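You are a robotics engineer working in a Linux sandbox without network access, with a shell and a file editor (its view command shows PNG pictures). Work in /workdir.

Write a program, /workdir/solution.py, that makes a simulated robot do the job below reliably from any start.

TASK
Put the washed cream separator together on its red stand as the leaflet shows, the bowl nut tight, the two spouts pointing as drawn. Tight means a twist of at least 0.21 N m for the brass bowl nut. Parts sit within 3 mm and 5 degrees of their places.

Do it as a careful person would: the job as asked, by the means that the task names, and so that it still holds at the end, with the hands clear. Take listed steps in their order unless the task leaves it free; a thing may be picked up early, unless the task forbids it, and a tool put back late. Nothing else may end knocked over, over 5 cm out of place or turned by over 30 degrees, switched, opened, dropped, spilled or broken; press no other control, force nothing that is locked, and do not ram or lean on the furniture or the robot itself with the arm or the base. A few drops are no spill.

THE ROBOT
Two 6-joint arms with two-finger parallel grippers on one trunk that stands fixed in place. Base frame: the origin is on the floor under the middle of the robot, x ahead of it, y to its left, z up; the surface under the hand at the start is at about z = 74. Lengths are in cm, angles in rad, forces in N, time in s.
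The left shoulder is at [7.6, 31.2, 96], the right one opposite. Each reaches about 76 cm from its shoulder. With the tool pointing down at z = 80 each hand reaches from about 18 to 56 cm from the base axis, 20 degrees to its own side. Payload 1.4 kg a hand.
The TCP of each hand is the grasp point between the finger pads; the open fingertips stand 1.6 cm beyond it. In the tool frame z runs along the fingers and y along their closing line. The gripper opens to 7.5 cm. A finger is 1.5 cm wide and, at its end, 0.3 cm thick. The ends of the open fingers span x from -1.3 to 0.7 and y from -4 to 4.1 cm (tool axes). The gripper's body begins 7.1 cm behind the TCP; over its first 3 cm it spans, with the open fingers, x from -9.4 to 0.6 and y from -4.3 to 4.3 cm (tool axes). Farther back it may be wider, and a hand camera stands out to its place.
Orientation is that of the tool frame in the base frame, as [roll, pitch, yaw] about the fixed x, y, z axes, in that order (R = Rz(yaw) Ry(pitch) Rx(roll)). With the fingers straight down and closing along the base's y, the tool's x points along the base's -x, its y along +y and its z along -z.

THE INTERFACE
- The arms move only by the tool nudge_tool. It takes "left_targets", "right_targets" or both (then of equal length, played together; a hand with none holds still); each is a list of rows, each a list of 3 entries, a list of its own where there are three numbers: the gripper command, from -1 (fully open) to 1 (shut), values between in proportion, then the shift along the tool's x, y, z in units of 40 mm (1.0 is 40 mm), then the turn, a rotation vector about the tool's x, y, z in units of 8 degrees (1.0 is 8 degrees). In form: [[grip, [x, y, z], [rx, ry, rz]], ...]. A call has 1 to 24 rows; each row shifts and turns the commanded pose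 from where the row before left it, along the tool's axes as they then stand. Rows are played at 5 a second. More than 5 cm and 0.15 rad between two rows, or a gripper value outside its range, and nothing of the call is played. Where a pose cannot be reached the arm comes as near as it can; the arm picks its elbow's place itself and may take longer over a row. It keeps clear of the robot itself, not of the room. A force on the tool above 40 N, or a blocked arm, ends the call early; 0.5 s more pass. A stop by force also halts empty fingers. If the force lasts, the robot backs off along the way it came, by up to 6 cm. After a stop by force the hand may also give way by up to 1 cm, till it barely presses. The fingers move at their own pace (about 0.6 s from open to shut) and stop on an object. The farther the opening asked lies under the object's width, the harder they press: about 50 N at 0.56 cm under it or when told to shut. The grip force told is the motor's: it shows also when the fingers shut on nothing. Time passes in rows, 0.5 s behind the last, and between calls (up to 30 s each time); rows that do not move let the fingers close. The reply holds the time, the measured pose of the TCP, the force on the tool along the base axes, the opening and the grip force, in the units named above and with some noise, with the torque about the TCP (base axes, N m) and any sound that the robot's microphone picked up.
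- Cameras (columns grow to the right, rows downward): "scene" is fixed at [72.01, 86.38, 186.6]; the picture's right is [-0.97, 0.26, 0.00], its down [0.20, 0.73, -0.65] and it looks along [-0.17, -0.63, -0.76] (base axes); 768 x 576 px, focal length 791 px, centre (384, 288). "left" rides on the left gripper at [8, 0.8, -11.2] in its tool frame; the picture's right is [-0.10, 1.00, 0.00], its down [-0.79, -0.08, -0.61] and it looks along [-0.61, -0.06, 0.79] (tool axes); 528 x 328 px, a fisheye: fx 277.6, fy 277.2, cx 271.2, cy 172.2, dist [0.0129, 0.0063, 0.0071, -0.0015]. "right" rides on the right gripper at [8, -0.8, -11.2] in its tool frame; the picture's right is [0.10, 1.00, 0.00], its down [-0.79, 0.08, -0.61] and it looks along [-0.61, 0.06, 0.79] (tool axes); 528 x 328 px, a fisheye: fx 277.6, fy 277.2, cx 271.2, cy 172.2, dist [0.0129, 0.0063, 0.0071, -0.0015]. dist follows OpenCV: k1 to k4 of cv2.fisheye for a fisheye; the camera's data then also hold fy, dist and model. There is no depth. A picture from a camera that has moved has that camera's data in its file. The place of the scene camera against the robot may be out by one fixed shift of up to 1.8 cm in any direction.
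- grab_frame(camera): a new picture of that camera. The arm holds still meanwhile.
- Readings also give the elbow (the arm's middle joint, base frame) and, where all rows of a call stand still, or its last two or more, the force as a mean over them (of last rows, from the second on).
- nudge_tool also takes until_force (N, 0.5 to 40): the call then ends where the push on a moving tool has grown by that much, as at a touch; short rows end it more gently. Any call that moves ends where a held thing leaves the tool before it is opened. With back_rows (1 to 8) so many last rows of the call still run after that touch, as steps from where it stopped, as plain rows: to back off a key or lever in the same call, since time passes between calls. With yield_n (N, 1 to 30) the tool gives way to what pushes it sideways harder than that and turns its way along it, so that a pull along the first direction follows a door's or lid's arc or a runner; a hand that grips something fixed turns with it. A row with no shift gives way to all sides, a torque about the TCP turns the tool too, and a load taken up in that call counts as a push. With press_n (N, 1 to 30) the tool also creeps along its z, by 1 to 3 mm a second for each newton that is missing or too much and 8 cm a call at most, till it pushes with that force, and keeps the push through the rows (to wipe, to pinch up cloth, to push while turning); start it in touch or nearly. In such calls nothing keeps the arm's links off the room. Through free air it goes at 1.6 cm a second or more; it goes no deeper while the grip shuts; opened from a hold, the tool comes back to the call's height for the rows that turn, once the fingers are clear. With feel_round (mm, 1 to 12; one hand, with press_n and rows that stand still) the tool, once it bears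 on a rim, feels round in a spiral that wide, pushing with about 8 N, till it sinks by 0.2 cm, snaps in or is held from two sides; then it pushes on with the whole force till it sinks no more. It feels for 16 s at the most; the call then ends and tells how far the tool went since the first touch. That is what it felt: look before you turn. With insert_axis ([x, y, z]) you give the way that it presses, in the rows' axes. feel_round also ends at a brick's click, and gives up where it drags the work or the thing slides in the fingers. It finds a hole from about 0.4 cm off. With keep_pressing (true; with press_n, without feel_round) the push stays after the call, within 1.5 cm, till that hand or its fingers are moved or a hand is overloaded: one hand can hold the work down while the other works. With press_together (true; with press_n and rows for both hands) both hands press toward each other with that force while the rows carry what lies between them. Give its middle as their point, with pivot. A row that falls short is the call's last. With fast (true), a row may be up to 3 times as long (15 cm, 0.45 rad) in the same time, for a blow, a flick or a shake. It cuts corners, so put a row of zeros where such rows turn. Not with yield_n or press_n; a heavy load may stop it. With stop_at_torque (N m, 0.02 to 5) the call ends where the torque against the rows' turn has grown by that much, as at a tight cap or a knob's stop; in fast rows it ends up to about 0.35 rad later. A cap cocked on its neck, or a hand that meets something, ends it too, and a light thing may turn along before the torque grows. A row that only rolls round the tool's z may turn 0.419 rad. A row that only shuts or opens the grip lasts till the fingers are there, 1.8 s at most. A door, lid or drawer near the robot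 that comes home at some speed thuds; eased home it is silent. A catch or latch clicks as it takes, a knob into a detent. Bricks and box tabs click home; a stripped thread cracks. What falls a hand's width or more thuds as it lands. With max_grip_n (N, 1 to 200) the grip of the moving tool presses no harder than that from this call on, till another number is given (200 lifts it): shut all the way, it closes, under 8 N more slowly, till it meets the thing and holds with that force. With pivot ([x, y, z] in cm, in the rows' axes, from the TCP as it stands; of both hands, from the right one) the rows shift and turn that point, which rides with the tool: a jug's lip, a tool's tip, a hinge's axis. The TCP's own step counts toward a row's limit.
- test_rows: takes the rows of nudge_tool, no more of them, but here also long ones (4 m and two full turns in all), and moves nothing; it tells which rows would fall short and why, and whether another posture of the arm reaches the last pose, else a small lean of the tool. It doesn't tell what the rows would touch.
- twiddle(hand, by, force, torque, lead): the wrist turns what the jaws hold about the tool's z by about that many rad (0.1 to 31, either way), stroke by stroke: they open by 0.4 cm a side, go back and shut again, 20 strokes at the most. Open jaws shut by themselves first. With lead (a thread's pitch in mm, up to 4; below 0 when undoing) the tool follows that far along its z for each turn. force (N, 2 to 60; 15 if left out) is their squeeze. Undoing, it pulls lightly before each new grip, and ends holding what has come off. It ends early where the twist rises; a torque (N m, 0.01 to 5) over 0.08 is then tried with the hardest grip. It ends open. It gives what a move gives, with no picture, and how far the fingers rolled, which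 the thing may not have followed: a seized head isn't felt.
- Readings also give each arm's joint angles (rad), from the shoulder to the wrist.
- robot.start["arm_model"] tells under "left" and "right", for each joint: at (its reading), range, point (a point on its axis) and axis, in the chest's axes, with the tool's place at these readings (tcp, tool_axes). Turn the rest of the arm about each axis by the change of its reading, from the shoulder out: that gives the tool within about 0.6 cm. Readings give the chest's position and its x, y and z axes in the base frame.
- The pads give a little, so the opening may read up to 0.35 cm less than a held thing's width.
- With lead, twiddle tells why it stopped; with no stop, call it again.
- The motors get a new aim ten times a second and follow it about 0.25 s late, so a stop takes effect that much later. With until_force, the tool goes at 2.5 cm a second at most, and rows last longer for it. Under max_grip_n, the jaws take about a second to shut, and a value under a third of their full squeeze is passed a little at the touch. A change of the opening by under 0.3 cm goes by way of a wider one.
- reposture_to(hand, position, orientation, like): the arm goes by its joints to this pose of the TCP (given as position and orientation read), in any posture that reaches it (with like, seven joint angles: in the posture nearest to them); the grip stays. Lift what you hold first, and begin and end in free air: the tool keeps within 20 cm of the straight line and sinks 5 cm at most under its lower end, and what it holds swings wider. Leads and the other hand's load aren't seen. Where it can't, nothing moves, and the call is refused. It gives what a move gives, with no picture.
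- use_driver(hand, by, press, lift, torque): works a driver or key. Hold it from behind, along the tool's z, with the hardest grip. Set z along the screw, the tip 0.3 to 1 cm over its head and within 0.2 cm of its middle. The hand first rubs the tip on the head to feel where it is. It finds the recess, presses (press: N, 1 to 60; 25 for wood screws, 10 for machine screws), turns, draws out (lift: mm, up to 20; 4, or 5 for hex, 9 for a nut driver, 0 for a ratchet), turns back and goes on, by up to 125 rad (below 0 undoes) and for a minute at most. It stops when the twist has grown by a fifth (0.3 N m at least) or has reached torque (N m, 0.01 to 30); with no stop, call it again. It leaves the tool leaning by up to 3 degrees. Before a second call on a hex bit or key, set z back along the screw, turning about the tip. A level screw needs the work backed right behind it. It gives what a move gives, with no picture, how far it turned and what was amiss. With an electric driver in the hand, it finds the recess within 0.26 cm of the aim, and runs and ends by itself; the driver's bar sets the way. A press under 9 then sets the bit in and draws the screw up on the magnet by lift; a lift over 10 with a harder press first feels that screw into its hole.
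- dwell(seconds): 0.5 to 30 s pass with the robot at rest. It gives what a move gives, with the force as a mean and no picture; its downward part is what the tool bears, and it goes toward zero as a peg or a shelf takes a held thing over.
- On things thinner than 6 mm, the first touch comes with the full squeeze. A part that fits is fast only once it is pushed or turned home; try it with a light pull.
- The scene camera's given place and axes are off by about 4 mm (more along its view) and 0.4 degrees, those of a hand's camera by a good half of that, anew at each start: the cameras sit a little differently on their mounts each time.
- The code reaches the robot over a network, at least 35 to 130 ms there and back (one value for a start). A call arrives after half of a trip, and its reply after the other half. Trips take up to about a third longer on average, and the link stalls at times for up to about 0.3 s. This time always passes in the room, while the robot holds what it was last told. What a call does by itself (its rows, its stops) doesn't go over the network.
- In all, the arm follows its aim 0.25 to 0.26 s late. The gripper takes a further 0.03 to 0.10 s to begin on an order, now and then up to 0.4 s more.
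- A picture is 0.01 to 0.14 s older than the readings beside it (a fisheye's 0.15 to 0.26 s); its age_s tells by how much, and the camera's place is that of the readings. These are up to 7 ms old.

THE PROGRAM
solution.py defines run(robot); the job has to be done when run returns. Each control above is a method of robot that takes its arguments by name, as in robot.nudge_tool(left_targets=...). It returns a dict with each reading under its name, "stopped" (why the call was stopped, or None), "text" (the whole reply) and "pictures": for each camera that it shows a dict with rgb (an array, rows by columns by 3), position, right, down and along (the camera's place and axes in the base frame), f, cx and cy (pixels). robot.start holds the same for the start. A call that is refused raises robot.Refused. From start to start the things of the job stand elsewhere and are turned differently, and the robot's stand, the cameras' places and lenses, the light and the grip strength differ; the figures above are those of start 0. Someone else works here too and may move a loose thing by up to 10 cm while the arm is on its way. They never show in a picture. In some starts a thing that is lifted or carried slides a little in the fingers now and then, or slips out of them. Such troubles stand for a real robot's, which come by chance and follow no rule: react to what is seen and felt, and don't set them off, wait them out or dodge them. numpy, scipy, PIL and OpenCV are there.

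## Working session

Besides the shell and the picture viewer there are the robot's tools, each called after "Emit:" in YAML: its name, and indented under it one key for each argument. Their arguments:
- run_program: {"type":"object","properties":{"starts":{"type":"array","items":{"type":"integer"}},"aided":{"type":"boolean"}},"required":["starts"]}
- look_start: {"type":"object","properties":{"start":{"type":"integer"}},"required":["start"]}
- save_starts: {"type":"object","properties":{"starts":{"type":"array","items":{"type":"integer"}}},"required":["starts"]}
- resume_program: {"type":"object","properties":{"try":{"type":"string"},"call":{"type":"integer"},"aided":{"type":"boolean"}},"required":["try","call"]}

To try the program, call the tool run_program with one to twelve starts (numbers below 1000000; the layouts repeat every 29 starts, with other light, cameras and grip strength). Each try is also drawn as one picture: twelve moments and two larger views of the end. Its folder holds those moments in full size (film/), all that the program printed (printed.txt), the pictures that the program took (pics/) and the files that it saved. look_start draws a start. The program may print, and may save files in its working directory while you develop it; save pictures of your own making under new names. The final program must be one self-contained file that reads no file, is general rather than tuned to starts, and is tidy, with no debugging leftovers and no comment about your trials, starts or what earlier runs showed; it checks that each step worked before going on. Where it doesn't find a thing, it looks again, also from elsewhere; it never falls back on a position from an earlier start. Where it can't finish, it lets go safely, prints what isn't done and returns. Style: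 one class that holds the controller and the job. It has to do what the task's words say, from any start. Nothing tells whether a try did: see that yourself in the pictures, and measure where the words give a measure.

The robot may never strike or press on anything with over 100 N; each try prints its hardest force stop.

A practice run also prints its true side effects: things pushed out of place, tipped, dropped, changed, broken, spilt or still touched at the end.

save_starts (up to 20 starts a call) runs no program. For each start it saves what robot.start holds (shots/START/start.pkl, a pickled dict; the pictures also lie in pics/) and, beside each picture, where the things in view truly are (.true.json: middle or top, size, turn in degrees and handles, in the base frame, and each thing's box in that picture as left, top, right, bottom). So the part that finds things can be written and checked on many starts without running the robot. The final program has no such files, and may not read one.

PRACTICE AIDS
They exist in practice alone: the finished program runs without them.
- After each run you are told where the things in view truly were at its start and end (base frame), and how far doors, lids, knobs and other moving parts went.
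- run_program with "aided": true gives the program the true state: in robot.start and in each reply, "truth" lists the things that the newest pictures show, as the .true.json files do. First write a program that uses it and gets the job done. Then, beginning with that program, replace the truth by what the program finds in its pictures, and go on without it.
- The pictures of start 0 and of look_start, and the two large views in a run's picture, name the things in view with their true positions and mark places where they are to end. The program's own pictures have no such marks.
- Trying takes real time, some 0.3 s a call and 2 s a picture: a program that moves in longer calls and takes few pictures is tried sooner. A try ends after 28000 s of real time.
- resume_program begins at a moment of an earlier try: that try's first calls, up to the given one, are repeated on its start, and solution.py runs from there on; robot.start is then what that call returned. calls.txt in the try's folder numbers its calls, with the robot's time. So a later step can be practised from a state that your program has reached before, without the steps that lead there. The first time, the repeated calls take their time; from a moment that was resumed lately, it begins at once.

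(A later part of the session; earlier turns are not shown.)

Emit:
run_program:
  starts: [5]
  aided: true

```text
start 5: the program ran to its end; ended at 121 s after 65 calls; force stops 0; side effects: none; picture: runs/011_start5/film.png
truly, at the start (base frame, cm): bowl base middle [48.2, -12.8, 78.4], turned 62.0 degrees; black sealing ring middle [31.8, 5.8, 75.6], turned -80.0 degrees; disc holder middle [32.8, -5.8, 76.3], turned 18.0 degrees; silver disc middle [30.4, 40.9, 77.7], turned -89.0 degrees; silver disc middle [30.5, 32.5, 77.7], turned -89.0 degrees; silver disc middle [30.9, 15.7, 77.7], turned -89.0 degrees; silver disc middle [38.8, 41.1, 77.7], turned -89.0 degrees; silver disc middle [38.9, 32.7, 77.7], turned -89.0 degrees; silver disc middle [39.1, 24.3, 77.7], turned -89.0 degrees; brass disc middle [30.7, 24.1, 78.2], turned -89.0 degrees; bowl hood middle [60.6, 5.4, 77.0], turned -150.0 degrees; white milk spout middle [54.9, 28.0, 77.3], turned 89.0 degrees; yellow cream spout middle [38.1, -32.6, 76.0], turned 10.0 degrees; blue float chamber middle [62.6, -13.6, 75.8], turned 77.0 degrees; orange float middle [52.9, -26.3, 75.0], turned -127.0 degrees; milk tank middle [70.0, -33.3, 78.2], turned -8.0 degrees
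truly, at the end (base frame, cm): bowl base middle [48.0, 2.9, 86.2], turned 77.0 degrees; black sealing ring middle [47.9, 2.9, 82.8], turned -96.0 degrees; disc holder middle [48.0, 2.9, 85.3], turned 15.0 degrees; silver disc middle [30.4, 40.9, 77.7], turned -89.0 degrees; silver disc middle [30.5, 32.5, 77.7], turned -89.0 degrees; silver disc middle [30.9, 15.7, 77.7], turned -89.0 degrees; silver disc middle [38.8, 41.1, 77.7], turned -89.0 degrees; silver disc middle [38.9, 32.7, 77.7], turned -89.0 degrees; silver disc middle [39.1, 24.3, 77.7], turned -89.0 degrees; brass disc middle [30.7, 24.1, 78.2], turned -89.0 degrees; bowl hood middle [60.6, 5.4, 77.0], turned -150.0 degrees; white milk spout middle [54.9, 28.0, 77.3], turned 89.0 degrees; yellow cream spout middle [38.1, -32.6, 76.0], turned 10.0 degrees; blue float chamber middle [62.6, -13.6, 75.8], turned 77.0 degrees; orange float middle [52.9, -26.3, 75.0], turned -127.0 degrees; milk tank middle [70.0, -33.3, 78.2], turned -8.0 degrees
7.87] true [([48.0, 2.9, 81.8], 0, 77.0)]
CK base 28
pre ring True [31.84  5.79 75.39]
31 near z78.10 miss[ 0.18  0.22 -1.08][ 0.  -0.1 -0.6] F [0.4, -1.6, 2.2] w 7.48 0.0
32 at z77.11 miss[-0.12 -0.02 -0.09][0.1 0.1 0.2] F [-0.7, -0.7, 1.6] w 7.48 0.0
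33 shut z77.05 miss[-0.14 -0.12 -0.02][-0.1  0.1  0.4] F [2.1, 1.8, 1.2] w 6.52 12.1
35 lifted True d[ 0.02 -0.01 -0.08][-0.1  0.4  0.1] z81.67  F [0.4, -0.8, -2.5] w 6.52 11.0
  est [31.81  5.88 80.06] 0.2740856822835075 true [([31.9, 5.8, 80.0], 0, -80.0)]
hover True [-0.05  0.03  0.1 ] [ 0.1 -0.5 -0.1] est [48.16  2.99 92.67] true [([48.2, 2.9, 92.6], 0, -96.0)] axis [47.97  2.93]
38 down z93.02 miss[0.   0.   0.14][ 0.1 -0.1  0. ] F [4.9, 3.1, 0.4] w 6.52 11.8
39 down z92.40 miss[0.06 0.07 0.11][ 0.2 -0.2  0. ] F [5.2, 4.0, 0.8] w 6.52 12.0
40 in 12 z87.98 miss[ 0.06 -0.08 -0.32][-0.   0.1 -0.1] F [-0.8, 0.1, 1.8] w 6.52 12.3
41 in 9.5 z85.36 miss[-0.04  0.05 -0.19][-0.   0.1  0.1] F [-0.3, -0.1, 1.0] w 6.52 11.9
42 in 8.8 z84.62 miss[-0.04  0.01 -0.15][0.1 0.  0.1] F [-1.7, -0.6, 1.5] w 6.52 12.0
 held True [48.05  3.03 82.94] 0.5 true [([47.9, 2.9, 83.0], 0, -96.0)]
 placed ring True [-0.03  0.1   8.54] true [([47.9, 2.9, 82.6], 0, -96.0)]
CK ring 46
pre holder True [32.79 -5.79 74.  ]
49 near z78.40 miss[ 0.14 -0.12 -0.71][ 0.1 -0.2 -0.1] F [0.8, -0.5, -0.2] w 5.22 0.1
50 at z77.58 miss[-0.04  0.08  0.11][-0.1 -0.   0.2] F [-3.1, -2.0, 1.1] w 5.2 0.1
51 shut z77.59 miss[-0.05  0.03  0.1 ][-0.2  0.   0.2] F [-0.3, 0.2, 0.1] w 1.73 11.1
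53 lifted True d[ 0.01 -0.01 -0.03][ 0.   0.6 -0. ] z82.38  F [0.9, 0.1, -2.0] w 1.73 11.4
  est [32.75 -5.98 78.81] 0.7095119544489896 true [([32.8, -6.0, 78.8], 0, 18.0)]
hover True [-0.01 -0.01  0.01] [ 0.  -0.2 -0. ] est [47.85  3.19 93.  ] true [([47.9, 3.2, 92.9], 1, 15.0)] axis [47.94  2.9 ]
56 down z94.91 miss[-0.01  0.02  0.15][ 0.2 -0.   0.3] F [-7.9, -5.0, -2.7] w 1.73 10.8
57 down z94.10 miss[-0.02  0.08  0.32][-0.  -0.3  0. ] F [6.1, 4.8, 1.7] w 1.73 10.5
58 in 14.5 z92.31 miss[ 0.08 -0.03 -0.24][-0.1 -0.2 -0.1] F [3.0, 1.7, 0.7] w 1.73 10.6
59 in 12 z89.63 miss[ 0.05 -0.14 -0.07][-0.  -0.1 -0.1] F [-5.3, -3.7, -1.5] w 1.73 11.0
60 in 10 z87.66 miss[ 0.13 -0.14 -0.1 ][ 0.  -0.2 -0.1] F [0.3, 0.1, 2.2] w 1.73 10.7
61 in 9.0 z86.65 miss[ 0.12 -0.17 -0.09][ 0.  -0.2  0. ] F [-7.2, -4.6, 1.3] w 1.73 10.7
 held True [47.71  2.72 83.21] 0.5 true [([48.0, 2.9, 83.0], 0, 15.0)]
 placed holder True [-0.01 -0.04  9.19] true [([48.0, 2.9, 83.0], 0, 15.0)]
CK holder 65
```

```bash
cd /workdir; head -32 $(ls -d runs/* | tail -1)/printed.txt | cut -c1-200
```

```text
CK cal 11
pre base True [ 48.2  -12.86  74.01]
14 near z78.98 miss[ 0.05 -0.08 -0.78][-0.1 -0.   0.1] F [-0.8, 0.0, 2.4] w 4.99 0.1
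15 at z78.11 miss[-0.12  0.02  0.09][-0.  -0.1  0.2] F [-0.2, -0.2, 1.5] w 4.99 0.1
16 shut z78.08 miss[-0.18  0.05  0.12][ 0.  -0.1 -0. ] F [0.0, 0.9, -0.4] w 1.15 20.7
18 lifted True d[-0.01 -0.11  0.03][ 0.2 -0.3 -0.2] z82.65  F [0.0, 0.0, -3.6] w 1.15 20.8
  est [ 47.79 -13.03  78.56] 0.43957858929855653 true [([47.8, -13.0, 78.4], 1, 62.0)]
hover True [ 0.01  0.01 -0.02] [-0.1  0.2  0.1] est [47.92  3.11 85.04] true [([48.0, 3.1, 84.9], 1, 78.0)] axis [48.06  3.01]
21 down z87.36 miss[0.04 0.25 0.41][ 0.3 -0.4  0.1] F [6.2, 5.2, -1.2] w 1.15 20.9
22 down z87.22 miss[-0.01  0.04 -0.1 ][ 0.2 -0.1 -0.1] F [2.5, 1.8, 0.1] w 1.15 20.9
23 in 8.4 z86.44 miss[ 0.17 -0.08  0.03][-0.2  0.  -0.2] F [3.3, 2.2, -0.6] w 1.15 20.7
24 in 7.7 z85.93 miss[ 0.08  0.12 -0.16][-0.2 -0.1  0.1] F [-3.8, -0.8, 1.2] w 1.15 20.6
 held True [47.91  2.92 81.88] 0.3 true [([48.0, 2.9, 81.8], 0, 77.0)]
 placed base True [-0.11 -0.06  7.87] true [([48.0, 2.9, 81.8], 0, 77.0)]
CK base 28
pre ring True [31.84  5.79 75.39]
31 near z78.10 miss[ 0.18  0.22 -1.08][ 0.  -0.1 -0.6] F [0.4, -1.6, 2.2] w 7.48 0.0
32 at z77.11 miss[-0.12 -0.02 -0.09][0.1 0.1 0.2] F [-0.7, -0.7, 1.6] w 7.48 0.0
33 shut z77.05 miss[-0.14 -0.12 -0.02][-0.1  0.1  0.4] F [2.1, 1.8, 1.2] w 6.52 12.1
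35 lifted True d[ 0.02 -0.01 -0.08][-0.1  0.4  0.1] z81.67  F [0.4, -0.8, -2.5] w 6.52 11.0
  est [31.81  5.88 80.06] 0.2740856822835075 true [([31.9, 5.8, 80.0], 0, -80.0)]
hover True [-0.05  0.03  0.1 ] [ 0.1 -0.5 -0.1] est [48.16  2.99 92.67] true [([48.2, 2.9, 92.6], 0, -96.0)] axis [47.97  2.93]
38 down z93.02 miss[0.   0.   0.14][ 0.1 -0.1  0. ] F [4.9, 3.1, 0.4] w 6.52 11.8
39 down z92.40 miss[0.06 0.07 0.11][ 0.2 -0.2  0. ] F [5.2, 4.0, 0.8] w 6.52 12.0
40 in 12 z87.98 miss[ 0.06 -0.08 -0.32][-0.   0.1 -0.1] F [-0.8, 0.1, 1.8] w 6.52 12.3
41 in 9.5 z85.36 miss[-0.04  0.05 -0.19][-0.   0.1  0.1] F [-0.3, -0.1, 1.0] w 6.52 11.9
42 in 8.8 z84.62 miss[-0.04  0.01 -0.15][0.1 0.  0.1] F [-1.7, -0.6, 1.5] w 6.52 12.0
 held True [48.05  3.03 82.94] 0.5 true [([47.9, 2.9, 83.0], 0, -96.0)]
 placed ring True [-0.03  0.1   8.54] true [([47.9, 2.9, 82.6], 0, -96.0)]
CK ring 46
pre holder True [32.79 -5.79 74.  ]
49 near z78.40 miss[ 0.14 -0.12 -0.71][ 0.1 -0.2 -0.1] F [0.8, -0.5, -0.2] w 5.22 0.1
```

```bash
cd /workdir; ls; ls src dev runs | head -100; wc -l src/*.py dev/*.py
```

```text
dev
leaf.py
pics
runs
shots
solution.py
src
start0
tab.py
v
dev:
V1.pkl
V2.pkl
V3.pkl
V4.pkl
dv.py
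e1.py
e2.py
e3.py
e4.py
exp.py
j1.py
kin.py
lib.py
mk.py
models0.py
mont.py
t1.py
t2.py
t3.py
t4.py
t5.py
t6.py
t7.py
t8.py
t9.py
u1.pkl
u1.py
u2.pkl
u2.py
u3.py
u4.py
u5.py
u6.py
u7.py
u8.py
u9.py
vis.py
xbase.py

runs:
003_start5
004_start5
005_start5
006_start5
006_start7
006_start9
007_start5
008_start5
009_start20
009_start5
010_start5
011_start5

src:
a_geom.py
b_vision.py
c_filter.py
d_motion.py
  149 src/a_geom.py
  222 src/b_vision.py
  186 src/c_filter.py
   85 src/d_motion.py
  159 dev/dv.py
   19 dev/e1.py
   25 dev/e2.py
    9 dev/e3.py
   12 dev/e4.py
   82 dev/exp.py
   17 dev/j1.py
   35 dev/kin.py
   27 dev/lib.py
    6 dev/mk.py
   17 dev/models0.py
   12 dev/mont.py
    9 dev/t1.py
   20 dev/t2.py
   13 dev/t3.py
   16 dev/t4.py
   22 dev/t5.py
   39 dev/t6.py
    6 dev/t7.py
   15 dev/t8.py
   39 dev/t9.py
   25 dev/u1.py
   27 dev/u2.py
   21 dev/u3.py
   19 dev/u4.py
    8 dev/u5.py
   19 dev/u6.py
   23 dev/u7.py
   26 dev/u8.py
   27 dev/u9.py
   62 dev/vis.py
   55 dev/xbase.py
 1553 total
```

```bash
cd /workdir; cat src/a_geom.py src/b_vision.py
```

```text
"""Puts the cream separator together on its red stand.

Every part is a turned shape of known profile. Its outline is fitted to the edges in the
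pictures, and one Kalman filter holds the places of the parts together with the errors of
the arms and cameras. Lengths are in cm, angles in rad; poses are 4 x 4 matrices.
"""
from types import SimpleNamespace as Record

import cv2
import numpy as np
from scipy.spatial import ConvexHull
from scipy.spatial.transform import Rotation

UP = np.array([0.0, 0.0, 1.0])
DEG = np.pi / 180
TABLE = 74.0
HANDS = ("left", "right")
SIDE = {"left": 1, "right": -1}


# ---------------------------------------------------------------- poses

def unit(v):
    return v / (np.linalg.norm(v, axis=-1, keepdims=True) + 1e-12)


def wrap(angle):
    return (angle + np.pi) % (2 * np.pi) - np.pi


def heading(angle):
    """The level unit vector at this azimuth."""
    return np.stack([np.cos(angle), np.sin(angle), np.zeros_like(angle, float)], -1)


def azimuth(v):
    return np.arctan2(v[..., 1], v[..., 0])


def spin(vector):
    return Rotation.from_rotvec(vector).as_matrix()


def pose(place=(0, 0, 0), axes=np.eye(3)):
    place = np.asarray(place, float)
    out = np.zeros(np.broadcast_shapes(place.shape[:-1], axes.shape[:-2]) + (4, 4))
    out[..., :3, :3], out[..., :3, 3], out[..., 3, 3] = axes, place, 1
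    return out


def inverse(frame):
    return np.linalg.inv(frame)


def transform(frame, points):
    return points @ np.swapaxes(frame[..., :3, :3], -1, -2) + frame[..., None, :3, 3]


def stepped(frame, step):
    """The pose shifted by step[:3] and turned about its own origin by step[3:]."""
    return pose(frame[..., :3, 3] + step[..., :3], spin(step[..., 3:]) @ frame[..., :3, :3])


def step_between(start, end):
    turn = Rotation.from_matrix(end[..., :3, :3] @ np.swapaxes(start[..., :3, :3], -1, -2))
    return np.concatenate([end[..., :3, 3] - start[..., :3, 3], turn.as_rotvec()], -1)


def raised(frame, height):
    return pose(height * UP) @ frame


def lean(frame):
    """The angle between a part's axis and the vertical."""
    return np.arccos(np.clip(frame[2, 2], -1, 1))


def tool_axes(bearing, tilt):
    """Fingers that close level and lean from straight down by tilt towards bearing."""
    bearing, tilt = np.broadcast_arrays(np.asarray(bearing, float), np.asarray(tilt, float))
    along = np.sin(tilt)[..., None] * heading(bearing) - np.cos(tilt)[..., None] * UP
    across = heading(bearing + np.pi / 2)
    return np.stack([np.cross(across, along), across, along], -1)


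# ---------------------------------------------------------------- the arms

SHOULDER, UPPER_ARM, FOREARM, WRIST, HAND, TCP_OFFSET = 2.0, 26.4, 25.23, 7.38, 16.64, 4.42
JOINT_LOW = np.array([-2.55, -1.53, 0.0, -1.295, -1.53, -2.059])
JOINT_HIGH = np.array([2.55, 2.05, 2.81, 1.776, 1.53, 2.059])


def arm_base(hand):
    return np.array([6.0, 30.0 * SIDE[hand], 96.0])


def joints_for(hand, tool):
    """Swing, shoulder, elbow, wrist pitch, wrist yaw and roll for a pose, and the spare reach."""
    x, z = tool[..., :3, 0], tool[..., :3, 2]
    knuckle = tool[..., :3, 3] - TCP_OFFSET * x - HAND * z - arm_base(hand)
    swing = azimuth(knuckle)
    out, across = heading(swing), heading(swing + np.pi / 2)
    pitch = wrap(np.arctan2((z * out).sum(-1), z[..., 2]) - 2) + 2
    reach = np.hypot(knuckle[..., 0], knuckle[..., 1]) - SHOULDER - WRIST * np.sin(pitch)
    rise = knuckle[..., 2] - WRIST * np.cos(pitch)
    span = np.hypot(reach, rise)
    elbow = np.arccos(np.clip((span ** 2 - UPPER_ARM ** 2 - FOREARM ** 2) / (2 * UPPER_ARM * FOREARM), -1, 1))
    shoulder = np.arctan2(reach, rise) - np.arctan2(FOREARM * np.sin(elbow), UPPER_ARM + FOREARM * np.cos(elbow))
    unrolled = np.cos(pitch)[..., None] * out - np.sin(pitch)[..., None] * UP
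    roll = np.arctan2((x * np.cross(z, unrolled)).sum(-1), (x * unrolled).sum(-1))
    yaw = np.arcsin(np.clip((z * across).sum(-1), -1, 1))
    joints = np.stack([swing, shoulder, elbow, pitch - shoulder - elbow, yaw, roll], -1)
    return joints, UPPER_ARM + FOREARM - span


def arm_chain(hand, joints):
    """The tool's pose, and the places of shoulder, elbow, wrist and knuckle."""
    out, across = heading(joints[..., 0]), heading(joints[..., 0] + np.pi / 2)
    slopes = np.cumsum(joints[..., 1:4], -1)[..., None]
    links = np.sin(slopes) * out[..., None, :] + np.cos(slopes) * UP
    lengths = np.array([[UPPER_ARM], [FOREARM], [WRIST]])
    places = arm_base(hand) + np.cumsum(np.concatenate([SHOULDER * out[..., None, :], lengths * links], -2), -2)
    yaw, roll = joints[..., 4:5], joints[..., 5:6]
    z = np.cos(yaw) * links[..., 2, :] + np.sin(yaw) * across
    unrolled = np.cross(across, links[..., 2, :])
    x = np.cos(roll) * unrolled + np.sin(roll) * np.cross(z, unrolled)
    return pose(places[..., 3, :] + HAND * z + TCP_OFFSET * x, np.stack([x, np.cross(z, x), z], -1)), places


def joint_errors(hand, joints, errors):
    """How far the joints stand from their readings.

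    errors holds six fixed offsets, six rates of sag under the arm's weight, and a shift of the
    tool. The joints' share of that shift grows as the elbow straightens.
    """
    tool, places = arm_chain(hand, joints)
    shoulder, elbow, wrist, knuckle = np.moveaxis(places, -2, 0)
    masses = [(1.2, (shoulder + elbow) / 2), (0.9, (elbow + wrist) / 2), (0.4, knuckle),
              (0.7, knuckle + 7 * tool[..., :3, 2])]
    across = heading(joints[..., 0] + np.pi / 2)
    axes = [across, across, across, np.cross(across, unit(knuckle - wrist))]
    loads = np.zeros(joints.shape)
    for k, (hinge, axis) in enumerate(zip((shoulder, elbow, wrist, knuckle), axes)):
        lever = sum(mass * (centre - hinge) for mass, centre in masses[k:])
        loads[..., k + 1] = (np.cross(lever, -0.0981 * UP) * axis).sum(-1)
    share = wrap(joints_for(hand, pose(1e-3 * errors[..., 12:15]) @ tool)[0] - joints) / 1e-3
    share -= share[..., 2:3] / (1 + (joints[..., 2:3] / 0.09) ** 2) * np.array([0, -0.5, 1, -0.5, 0, 0])
    return errors[..., :6] + errors[..., 6:12] * loads + share


# ---------------------------------------------------------------- shapes

def turned(*profile):
    """A solid of revolution; its (radius, height) profile runs out along the foot, up and in again."""
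    profile = np.array(profile, float)
    sides = np.roll(profile, -1, 0) - profile
    bends = np.abs(wrap(azimuth(sides) - azimuth(np.roll(sides, 1, 0))))
    rims = np.flatnonzero((bends > 26 * DEG) & (profile[:, 0] > 0.25))
    return Record(profile=profile, sides=sides, rims=rims, radius=profile[:, 0].max(), height=profile[:, 1].max())


SHAPES = {
    "stand": turned((0, 0), (7, 0), (7, .6), (6.6, .6), (6, 6.2), (5.92, 6.55), (5.72, 6.82), (5.4, 6.97), (5.1, 7),
                    (4.6, 7), (4.6, 7.6), (4.1, 7.6), (4.1, 7), (1.4, 7), (1.4, 7.8), (.33, 7.8), (.33, 8.5),
                    (.24, 8.72), (0, 8.8)),
    "base": turned((0, 0), (3.5, 0), (3.5, .8), (2.8, .8), (2.8, 1.15), (.6, 1.15), (.6, 8.26), (.42, 8.8),
                   (.31, 8.8), (.31, 7), (0, 7)),
    "ring": turned((2.88, 0), (3.3, 0), (3.3, .5), (2.88, .5)),
    "holder": turned((0, 0), (2.7, 0), (1.44, 1.8), (.89, 1.8), (.88, 4.3), (.8, 4.6), (.63, 4.6), (.63, 1), (0, 1)),
    "silver disc": turned((0, 0), (2.7, 0), (1.44, 1.8), (.94, 1.8), (.94, .2), (0, .2)),
    "brass disc": turned((0, 0), (2.7, 0), (1.44, 1.8), (1.24, 1.8), (1.24, 2.8), (.94, 2.8), (.94, .2), (0, .2)),
    "hood": turned((0, 0), (3.2, 0), (3.2, 2.8), (1.69, 5.25), (1.69, 6), (.6, 6), (.6, 4), (0, 4)),
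    "nut": turned((.62, 0), (1.42, 0), (1.42, 1.3), (.62, 1.3)),
    "white spout": turned((4.7, 0), (5, 0), (5, 4.55), (5.8, 4.55), (5.8, 6.6), (5.48, 6.6), (5.48, 4.85),
                          (4.22, 4.85), (4.22, 5.5), (3.98, 5.5), (3.98, 4.55), (4.7, 4.55)),
    "yellow spout": turned((2.6, 0), (5.2, 0), (5.2, .65), (5.8, .65), (5.8, 4), (5.48, 4), (5.48, .95),
                           (2.88, .95), (2.88, 1.47), (2.6, 1.47)),
    "chamber": turned((0, 0), (5.2, 0), (5.2, .65), (5.8, .65), (5.8, 3.6), (5.48, 3.6), (5.48, 1), (3.09, 1),
                      (3.09, 1.6), (2.79, 1.6), (2.79, 1), (0, 1)),
    "float": turned((0, 0), (2.4, 0), (2.6, .4), (2.6, 2), (0, 2)),
    "tank": turned((0, 0), (5.2, 0), (5.3, .4), (7.47, 2.7), (8.55, 8.5), (8.3, 8.5), (7.3, 2.9), (5.3, .9),
                   (1.1, .9), (1.1, 2), (.67, 2), (.67, .5), (0, .5)),
    "plug": turned((0, 0), (.55, 0), (.55, 5.2), (1.06, 5.2), (1.06, 7.1), (0, 7.1)),
}

# One finger as (x, outward from its pad, z) in tool axes: the lines that its camera sees, and its bulk.
FINGER_LINES = (np.array([(-3.18, 0, -2.2), (-2.02, 0, -.3), (-.32, 0, 1.65)]),
                np.array([(.6, .31, .98), (.65, .49, -.3), (.7, .68, -1.5), (.75, 1.39, -3.3), (.8, 1.95, -4.8)]))
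FINGER_FACES = ConvexHull([(.7, -.1, 1.75), (-.45, -.1, 1.75), (.7, .4, 1.75), (-2.2, -.1, -.2), (-6, -.1, -5),
                           (.9, -.1, -5), (.9, 2.2, -5), (-3, 2.2, -5)]).equations
PALM_FACES = ConvexHull([(x, y, z) for x in (-9.4, 1.2) for y in (-6.5, 6.5) for z in (-8, -4.6)]).equations


def behind_turned(shape, points, eye):
    """Whether the solid stands between each point and the eye, all in its own frame."""
    length = np.linalg.norm(eye - points, axis=1, keepdims=True)
    way = (eye - points) / length
    rise = np.where(np.abs(shape.sides[:, 1]) < 1e-3, 1e-3, shape.sides[:, 1])
    slope = shape.sides[:, 0] / rise
    radius, growth = shape.profile[:, 0] + slope * (points[:, 2:] - shape.profile[:, 1]), slope * way[:, 2:]
    a = (way[:, :2] ** 2).sum(1, keepdims=True) - growth ** 2 + 1e-12
    b = (points[:, :2] * way[:, :2]).sum(1, keepdims=True) - radius * growth
    square = b * b - a * ((points[:, :2] ** 2).sum(1, keepdims=True) - radius ** 2)
    t = (np.array([-1, 1])[:, None, None] * np.sqrt(np.maximum(square, 0)) - b) / a
    share = (points[:, 2:] + t * way[:, 2:] - shape.profile[:, 1]) / rise
    return ((square > 0) & (t > 0.06) & (t < length) & (share >= 0) & (share <= 1)).any((0, 2))


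def behind_convex(faces, points, eye):
    start = points @ faces[:, :3].T + faces[:, 3]
    end = faces[:, :3] @ eye + faces[:, 3]
    crossing = start / np.where(np.abs(start - end) < 1e-9, 1e-9, start - end)
    enter = np.where(start > end, crossing, 0).max(1)
    leave = np.where(start > end, 1, crossing).min(1)
    return np.maximum(enter, 0) < np.minimum(leave, 1)


def behind_gripper(width, points, eye):
    """Whether palm or fingers hide points given in tool axes."""
    hidden = behind_convex(PALM_FACES, points, eye)
    for mirror in np.array([(1, 1, 1), (1, -1, 1)]):
        pad = np.array([0, width / 2, 0])
        hidden |= behind_convex(FINGER_FACES, points * mirror - pad, eye * mirror - pad)
    return hidden


def turned_outline(shape, eye, spacing):
    """Points along the rims and silhouette that the eye sees, with their directions, in the solid's frame."""
    points, directions, facing = [], [], azimuth(eye)
    for radius, height in shape.profile[shape.rims]:
        count = max(8, int(2 * np.pi * radius / spacing))
        angles = facing + np.arange(count) * 2 * np.pi / count
        points.append(radius * heading(angles) + height * UP)
        directions.append(heading(angles + np.pi / 2))
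    for (radius, height), (widening, rise) in zip(shape.profile, shape.sides):
        if rise < 0.25 or radius == 0:
            continue
        cosine = (radius + widening / rise * (eye[2] - height)) / (np.hypot(eye[0], eye[1]) + 1e-6)
        if abs(cosine) < 1:
            count = max(1, int(np.hypot(widening, rise) / spacing))
            shares = (np.arange(count)[:, None] + 0.5) / count
            for out in heading(facing + np.array([-1, 1]) * np.arccos(cosine)):
                points.append((radius + shares * widening) * out + (height + shares * rise) * UP)
                directions.append(np.tile(unit(widening * out + rise * UP), (count, 1)))
    points, directions = np.vstack(points), np.vstack(directions)
    seen = ~behind_turned(shape, points + 0.02 * unit(points * [1, 1, 0]) * (directions[:, 2:] != 0), eye)
    return points[seen], directions[seen]


def finger_outline(width):
    points, directions = [], []
    for line in FINGER_LINES:
        for start, end in zip(line, line[1:]):
            count = int(np.linalg.norm(end - start) / 0.15)
            shares = (np.arange(count)[:, None] + 0.5) / count
            for mirror in np.array([(1, 1, 1), (1, -1, 1)]):
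                points.append((start + shares * (end - start) + [0, width / 2, 0]) * mirror)
                directions.append(np.tile(unit(end - start) * mirror, (count, 1)))
    return np.vstack(points), np.vstack(directions)


# ---------------------------------------------------------------- pictures

def picture_pose(picture):
    axes = np.array([picture["right"], picture["down"], picture["along"]]).T
    return pose(picture["position"], Rotation.from_matrix(axes).as_matrix())


def make_view(picture):
    """A picture with its lens, its tones evened out, and its edge strength in eight directions."""
    tones = np.sqrt(picture["rgb"].astype(np.float32) + 4)
    tones *= 10 / np.median(tones)
    soft = cv2.GaussianBlur(tones, (0, 0), 1.0)
    dx, dy = cv2.Sobel(soft, cv2.CV_32F, 1, 0) / 8, cv2.Sobel(soft, cv2.CV_32F, 0, 1) / 8
    slopes = np.array([np.linalg.norm(dx * np.cos(a) + dy * np.sin(a), axis=2) for a in np.arange(8) * np.pi / 8])
    edges = np.maximum(slopes - np.roll(slopes, 4, 0), 0)
    return Record(rgb=picture["rgb"], tones=cv2.GaussianBlur(tones, (0, 0), 0.6), edges=edges / (edges + 0.2),
                  size=np.array(tones.shape[1::-1]), focal=np.array([picture["f"], picture.get("fy", picture["f"])]),
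                  centre=np.array([picture["cx"], picture["cy"]]) - 0.5, fisheye=picture.get("dist"),
                  given=picture_pose(picture), pose=picture_pose(picture))


def project(view, points):
    local = (points - view.pose[:3, 3]) @ view.pose[:3, :3]
    if view.fisheye is None:
        return local[..., :2] / np.maximum(local[..., 2:], 1e-3) * view.focal + view.centre
    off_axis = np.hypot(local[..., 0], local[..., 1]) + 1e-9
    angle = np.arctan2(off_axis, local[..., 2])
    bent = angle * np.polyval([*view.fisheye[::-1], 1], angle ** 2)
    return local[..., :2] * (bent / off_axis)[..., None] * view.focal + view.centre


def in_picture(view, pixels, border=4):
    return ((pixels > border) & (pixels < view.size - 1 - border)).all(-1)


def sample(image, pixels):
    """The image between its pixels; pixels is a table of (column, row)."""
    return cv2.remap(image, pixels.astype(np.float32), None, cv2.INTER_LINEAR, borderMode=cv2.BORDER_REPLICATE)


def edge_strength(view, pixels, normals):
    direction = np.round(azimuth(normals) * 8 / np.pi).astype(int) % 8
    pixels = np.clip(np.round(pixels).astype(int), 0, view.size - 1)
    return view.edges[direction, pixels[..., 1], pixels[..., 0]]


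def outline_in(view, points, directions):
    """Where an outline falls in the picture, its normals there, and how its pixels follow a shift."""
    pixels = project(view, points)
    flow = np.stack([project(view, points + 0.01 * axis) - pixels for axis in np.eye(3)], -1) / 0.01
    along = unit(np.einsum("nij,nj->ni", flow, directions))
    return pixels, along[:, ::-1] * [-1, 1], flow


def nearest_edges(view, pixels, normals, width):
    """How far along each normal the likeliest edge lies, and how clear it is (0 to 1)."""
    offsets = np.arange(-width - 1, width + 1.01, 0.5)
    line = pixels[:, None] + normals[:, None] * offsets[:, None]
    along = (normals[:, ::-1] * [-1, 1])[:, None]
    tones = sum(sample(view.tones, line + k * along) for k in (-1, 0, 1)) / 3
    slope = np.linalg.norm(tones[:, 2:] - tones[:, :-2], axis=2)
    left, middle, right, offsets = slope[:, :-2], slope[:, 1:-1], slope[:, 2:], offsets[2:-2]
    merit = ((middle >= right) & (middle > left)) * middle / (middle + 0.4) * np.exp(-1.4 * (offsets / width) ** 2)
    best = np.arange(len(pixels)), merit.argmax(1)
    left, middle, right, found = left[best], middle[best], right[best], merit[best] > 0
    distance = offsets[best[1]] + 0.25 * (left - right) / np.minimum(left - 2 * middle + right, -1e-6)
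    return distance * found, found * middle ** 2 / (middle ** 2 + 0.09)


def best_shift(view, points, directions, spread):
    """The shift within the given covariance that lays an outline best onto the picture's edges."""
    thin = slice(None, None, max(1, len(points) // 120))
    pixels, normals, flow = outline_in(view, points[thin], directions[thin])
    root = np.linalg.cholesky(spread)
    gains, axes = np.linalg.eigh(root.T @ np.einsum("nij,nik->jk", flow, flow) @ root / len(flow))
    counts = np.minimum(2 * np.sqrt(np.maximum(gains, 0)), (3, 20, 20)).astype(int)
    grid = np.stack(np.meshgrid(*[np.arange(-n, n + 1) * 3 / max(n, 1) for n in counts]), -1).reshape(-1, 3)
    grid = grid[(grid ** 2).sum(1) < 10]
    shifts = grid @ (root @ axes).T
    strength = edge_strength(view, pixels + np.einsum("nij,kj->kni", flow, shifts), normals).mean(1)
    return shifts[np.argmax(60 * strength - 0.5 * (grid ** 2).sum(1))]


def fit_outline(view, trace, start, spread):
    """Fits a body's pose to the picture, from a guess and its covariance; None if too little shows.

    trace(pose) gives the body's visible outline. The score is the share of it that lies on edges.
    """
    points, directions = trace(start)
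    if len(points) < 16:
        return None
    stiffness = np.linalg.inv(spread)
    step = np.r_[best_shift(view, points, directions, spread[:3, :3]), 0, 0, 0]
    step = spread[:, :3] @ np.linalg.solve(spread[:3, :3], step[:3])
    for width in (4, 4, 3, 2.5, 2, 1.5):
        found = stepped(start, step)
        points, directions = trace(found)
        if len(points) < 16:
            return None
        pixels, normals, flow = outline_in(view, points, directions)
        distance, clarity = nearest_edges(view, pixels, normals, width)
        push = np.einsum("ni,nij->nj", normals, flow)
        slopes = np.hstack([push, np.cross(points - found[:3, 3], push)])
        weights = clarity / (1 + (distance / (0.3 * width)) ** 2) / (0.15 + len(points) / 400)
        covariance = np.linalg.inv(stiffness + slopes.T @ (slopes * weights[:, None]))
        step = step + covariance @ (slopes.T @ (weights * distance) - stiffness @ step)
    score = np.mean(edge_strength(view, pixels, normals) * np.exp(-0.5 * (distance / 0.8) ** 2) * (clarity > 0))
    return Record(pose=stepped(start, step), step=step, covariance=covariance, score=score, points=len(points),
                  surprise=step @ stiffness @ step)
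```

```bash
cd /workdir; cat src/c_filter.py src/d_motion.py
```

```text
# ---------------------------------------------------------------- the robot and its job

# The filter's state: for each arm its joint errors, the tilt of its root, the error of its camera's
# mount, and a slack that changes from place to place; then the fixed camera's error; then the things.
ARM_SPREAD = np.r_[[1.0 * DEG] * 3, [3 * DEG] * 3, 0, .003, .003, .012, .012, 0, [2.0] * 3, [.4 * DEG] * 3,
                   [.25] * 3, [.3 * DEG] * 3, [.08] * 3, [.13 * DEG] * 3]
SHIFT, ROOT, MOUNT, SLACK = slice(12, 15), slice(15, 18), slice(18, 24), slice(24, 30)
STATE = {"left": slice(0, 30), "right": slice(30, 60), "scene": slice(60, 66)}
SCENE_SPREAD = np.r_[[1.0] * 3, [.45 * DEG] * 3]


class Assembler:
    """Finds the parts, moves the arms and puts the separator together."""

    def __init__(self, robot):
        self.robot = robot
        self.readings = robot.start
        self.state = np.zeros(STATE["scene"].stop)
        self.spread = np.diag(np.r_[ARM_SPREAD, ARM_SPREAD, SCENE_SPREAD] ** 2)
        self.things = []
        self.arms = {}
        for hand in HANDS:
            reading = self.reading(hand)
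            mount = inverse(reading) @ picture_pose(robot.start["pictures"][hand])
            self.arms[hand] = Record(aim=reading, grip=-1.0, mount=mount, looked_from=reading, held=None, hold=None)
            # However the joints are off, the fingertips lie close to where they are read.
            nudged = self.tool(hand, errors=1e-4 * np.eye(len(ARM_SPREAD)))
            slopes = np.zeros((3, len(self.state)))
            slopes[:, STATE[hand]] = step_between(reading, nudged)[:, :3].T / 1e-4
            doubt = slopes @ self.spread @ slopes.T + 0.7 ** 2 * np.eye(3)
            self.spread -= self.spread @ slopes.T @ np.linalg.solve(doubt, slopes @ self.spread)

    # ------------------------------------------------------------ where things are

    def reading(self, hand):
        axes = Rotation.from_euler("xyz", self.readings[hand + "_orientation"]).as_matrix()
        return pose(self.readings[hand + "_position"], axes)

    def width(self, hand):
        return self.readings[hand + "_width"]

    def tool(self, hand, reading=None, errors=None):
        """Where the tool truly is when it reads so."""
        reading = self.reading(hand) if reading is None else reading
        errors = self.state[STATE[hand]] if errors is None else errors
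        joints = joints_for(hand, reading)[0]
        bent = arm_chain(hand, joints + joint_errors(hand, joints, errors))[0]
        root = pose(arm_base(hand), spin(errors[..., ROOT])) @ pose(-arm_base(hand))
        return stepped(root @ bent, errors[..., SLACK])

    def joints(self, hand, tool, rounds=12):
        """The joint readings that truly bring the tool to this pose, and the spare reach."""
        errors = self.state[STATE[hand]]
        tool = pose(arm_base(hand), spin(-errors[ROOT])) @ pose(-arm_base(hand)) @ stepped(tool, -errors[SLACK])
        true, spare = joints_for(hand, tool)
        joints, shifted_spare = joints_for(hand, pose(-errors[SHIFT]) @ tool)
        joints = joints - errors[:6]
        for _ in range(rounds):
            joints[..., 2] = np.maximum(joints[..., 2], 0.2)
            joints += 0.7 * (true - joints - joint_errors(hand, joints, errors))
        return joints, np.minimum(spare, 2 * shifted_spare - spare)

    def camera_pose(self, view, errors):
        if view.camera == "scene":
            return stepped(view.given, errors)
        mount = self.arms[view.camera].mount
        return self.tool(view.camera, view.given @ inverse(mount), errors) @ stepped(mount, errors[..., MOUNT])

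    def place(self, thing):
        return self.state[thing.slot]

    def thing_pose(self, thing):
        """The pose of a thing's foot; a spout's x runs along its pipe."""
        for hand, arm in self.arms.items():
            if arm.held is thing:
                return self.tool(hand) @ arm.hold
        return pose(self.place(thing), spin(thing.yaw * UP))

    def add_thing(self, kind, place, spread):
        size = len(self.state)
        thing = Record(kind=kind, shape=SHAPES[kind], slot=slice(size, size + 3), yaw=0.0, fitted=False)
        self.state, self.spread = np.pad(self.state, (0, 3)), np.pad(self.spread, (0, 3))
        self.things.append(thing)
        self.set_place(thing, place, spread)
        return thing

    def set_place(self, thing, place, spread, carrier=None):
        """Starts a thing's place anew; standing on a carrier, it shares the doubt about that one's place."""
        self.state[thing.slot] = place
        self.spread[thing.slot] = self.spread[carrier.slot] if carrier else 0
        self.spread[:, thing.slot] = self.spread[:, carrier.slot] if carrier else 0
        self.spread[thing.slot, thing.slot] += np.diag(np.square(spread))

    def hidden(self, view, points, but):
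        """Which points are out of the picture, or behind the fingers or a thing other than this one."""
        eye = view.pose[:3, 3]
        hidden = ~in_picture(view, project(view, points))
        if view.camera in HANDS:
            to_tool = inverse(self.tool(view.camera))
            hidden |= behind_gripper(self.width(view.camera), transform(to_tool, points), transform(to_tool, eye)[0])
        rays = unit(points - eye)
        for other in self.things:
            if other is not but:
                frame = self.thing_pose(other)
                middle = transform(frame, other.shape.height / 2 * UP)[0] - eye
                size = np.hypot(other.shape.radius, other.shape.height / 2)
                near = ~hidden & (middle @ middle - (rays @ middle) ** 2 < size ** 2)
                if near.any():
                    back = inverse(frame)
                    hidden[near] = behind_turned(other.shape, transform(back, points[near]), transform(back, eye)[0])
        return hidden

    def tracer(self, view, shape, thing=None):
        """A function that gives the visible outline of this shape at a pose."""
        def trace(frame):
            eye = transform(inverse(frame), view.pose[:3, 3])[0]
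            points, directions = turned_outline(shape, eye, 3 * np.linalg.norm(eye) / view.focal[0])
            points, directions = transform(frame, points), directions @ frame[:3, :3].T
            seen = ~self.hidden(view, points, thing)
            return points[seen], directions[seen]
        return trace

    def absorb(self, fit, slopes, spread):
        """Updates the filter from a fit whose guess depended on the state by slopes and had this covariance."""
        gain = self.spread @ slopes.T @ np.linalg.inv(spread)
        self.state = self.state + gain @ fit.step
        self.spread = self.spread - gain @ (spread - fit.covariance) @ gain.T

    def camera_slopes(self, view, point):
        """How a body at this point seems to shift and turn in the view as the state changes."""
        errors = self.state[STATE[view.camera]]
        view.pose = self.camera_pose(view, errors)
        moves = step_between(view.pose, self.camera_pose(view, errors + 1e-4 * np.eye(len(errors)))) / 1e-4
        moves[:, :3] += np.cross(moves[:, 3:], point - view.pose[:3, 3])
        slopes = np.zeros((6, len(self.state)))
        slopes[:, STATE[view.camera]] = -moves.T
        return slopes

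    def sight(self, view, thing):
        """Looks for a standing thing where it is believed to be; True if it is there, None if out of sight."""
        slopes = self.camera_slopes(view, self.place(thing))
        slopes[:3, thing.slot] = np.eye(3)
        away = self.place(thing) - view.pose[:3, 3]
        depth = 0.01 * away @ away / view.focal[0] / np.sqrt(thing.shape.radius) + 0.002
        noise = np.diag(np.r_[[0.015 + 0.2 * np.linalg.norm(away) / view.focal[0]] * 3, [0.5 * DEG] * 3] ** 2)
        noise[:3, :3] += np.outer(unit(away), unit(away)) * (4 * depth) ** 2
        spread = slopes @ self.spread @ slopes.T + noise
        fit = fit_outline(view, self.tracer(view, thing.shape, thing), self.thing_pose(thing), spread)
        self.last_fit = fit
        if fit is None or fit.points < 30:
            return None
        if fit.score < 0.25 or fit.surprise > 25:
            return False
        self.absorb(fit, slopes, spread)
        return True

    def find_fingers(self, view):
        """Learns from the fingers in the picture how the camera sits on its hand."""
        hand = view.camera
        tool = self.tool(hand)
        points, directions = finger_outline(self.width(hand))
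        slopes = self.camera_slopes(view, tool[:3, 3])
        slopes[:, :STATE[hand].start + MOUNT.start] = slopes[:, STATE[hand].start + MOUNT.stop:] = 0
        spread = slopes @ self.spread @ slopes.T + np.diag(np.r_[[0.02] * 3, [0.3 * DEG] * 3] ** 2)
        fit = fit_outline(view, lambda frame: (transform(frame, points), directions @ frame[:3, :3].T), tool, spread)
        self.last_fit = fit
        if fit.score > 0.3:
            self.absorb(fit, slopes, spread)

    def take_view(self, camera, picture):
        """Makes a view of a picture; an arm's slack is the less known the farther it has moved."""
        view = make_view(picture)
        view.camera = camera
        if camera in HANDS:
            arm = self.arms[camera]
            moved = step_between(arm.looked_from, self.reading(camera))
            arm.looked_from = self.reading(camera)
            kept = np.exp(-np.linalg.norm(moved[:3]) / 25 - np.linalg.norm(moved[3:]) - 0.02)
            slack = np.arange(len(self.state))[STATE[camera]][SLACK]
            self.state[slack] *= kept
            self.spread[slack] *= kept
            self.spread[:, slack] *= kept
            self.spread[slack, slack] += (1 - kept ** 2) * ARM_SPREAD[SLACK] ** 2
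        view.pose = self.camera_pose(view, self.state[STATE[camera]])
        return view

    def sight_held(self, view):
        """Measures how the held part lies in the fingers; True if it is seen there."""
        arm = self.arms[view.camera]
        tool = self.tool(view.camera)
        start = tool @ arm.hold
        lever = np.eye(6)
        lever[:3, 3:] = np.cross(np.eye(3), start[:3, 3] - tool[:3, 3]).T
        lever = lever @ np.kron(np.eye(2), tool[:3, :3])
        trace = self.tracer(view, arm.held.shape, arm.held)
        spread = lever @ np.diag(np.r_[0.2, 0.12, 0.2, 2 * DEG, 4 * DEG, 2 * DEG] ** 2) @ lever.T
        fit = fit_outline(view, trace, start, spread)
        self.last_fit = fit
        if fit is None or fit.score < 0.25:
            return False
        arm.hold = inverse(tool) @ fit.pose
        return True

    def look(self, camera):
        """Takes a picture and learns from it where arm, held part and the things in view are."""
        view = self.take_view(camera, self.robot.grab_frame(camera=camera)["pictures"][camera])
        view.found = {}
        held = [arm.held for arm in self.arms.values()]
        if camera in HANDS and self.arms[camera].held:
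            view.holding = self.sight_held(view)
        for thing in sorted(self.things, key=lambda t: (t.kind != "stand", -t.shape.radius)):
            near = camera == "scene" or np.linalg.norm(self.place(thing) - view.pose[:3, 3]) < 50
            if near and not any(thing is h for h in held):
                view.found[id(thing)] = self.sight(view, thing)
        view.pose = self.camera_pose(view, self.state[STATE[camera]])
        return view

    # ------------------------------------------------------------ moving

    def play(self, hand, rows, **guards):
        """Plays rows; True if all of them ran."""
        for first in range(0, len(rows), 24):
            self.readings = self.robot.nudge_tool(**{hand + "_targets": rows[first:first + 24]}, **guards)
            short = any(words in self.readings["text"] for words in ("out of reach", "would meet"))
            if self.readings["stopped"] or short:
                self.arms[hand].aim = self.reading(hand)
                return False
        return True

    def move(self, hand, *goals, pace=4.0, rest=1, exact=False, **guards):
        """Takes the tool through these true poses in straight lines, at pace cm a row.

        With exact, the command stays as far ahead of the soft arm as it is now.
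        """
        arm = self.arms[hand]
        start, rows = self.tool(hand, arm.aim), []
        lead = step_between(self.tool(hand), start) * exact
        for goal in goals:
            goal = stepped(goal, lead)
            whole, shares = step_between(start, goal), np.linspace(0, 1, 25)
            line = stepped(start, shares[:, None] * whole)
            offsets = joints_for(hand, line)[0] - self.joints(hand, line)[0]
            # The arm's error follows a change of posture slowly, so such a change gets more rows.
            effort = np.maximum(np.abs(np.diff(offsets, axis=0)).max(1) / 0.016,
                                max(np.linalg.norm(whole[:3]) / pace, np.linalg.norm(whole[3:]) / 0.13, 0.01) / 24)
            effort = np.r_[0, np.cumsum(effort)]
            shares = np.interp(np.linspace(0, effort[-1], int(effort[-1] + 2))[1:], effort, shares)
            for aim in arm_chain(hand, self.joints(hand, stepped(start, shares[:, None] * whole))[0])[0]:
                row = step_between(np.eye(4), inverse(arm.aim) @ aim)
                rows.append([arm.grip, (row[:3] / 4).tolist(), (row[3:] / (8 * DEG)).tolist()])
                arm.aim = aim
            start = goal
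        return self.play(hand, rows + [[arm.grip, [0, 0, 0], [0, 0, 0]]] * rest, **guards)

    def miss(self, hand, goal):
        return step_between(self.tool(hand), goal)

    def open_to(self, hand, width):
        self.arms[hand].grip = float(np.clip(1 - width / 3.75, -1, 1))
        self.play(hand, [[self.arms[hand].grip, [0, 0, 0], [0, 0, 0]]])

    def shut(self, hand, force):
        self.arms[hand].grip = 1.0
        self.play(hand, [[1.0, [0, 0, 0], [0, 0, 0]]] * 2, max_grip_n=force)

    def around(self, hand, bearing, reach, height, tilt):
        """A tool pose in the arm's own plane; bearing counts outward from straight ahead."""
        bearing = bearing * SIDE[hand]
        place = arm_base(hand) * [1, 1, 0] + reach * heading(np.array(bearing)) + height * UP
        return pose(place, tool_axes(bearing, tilt))
```

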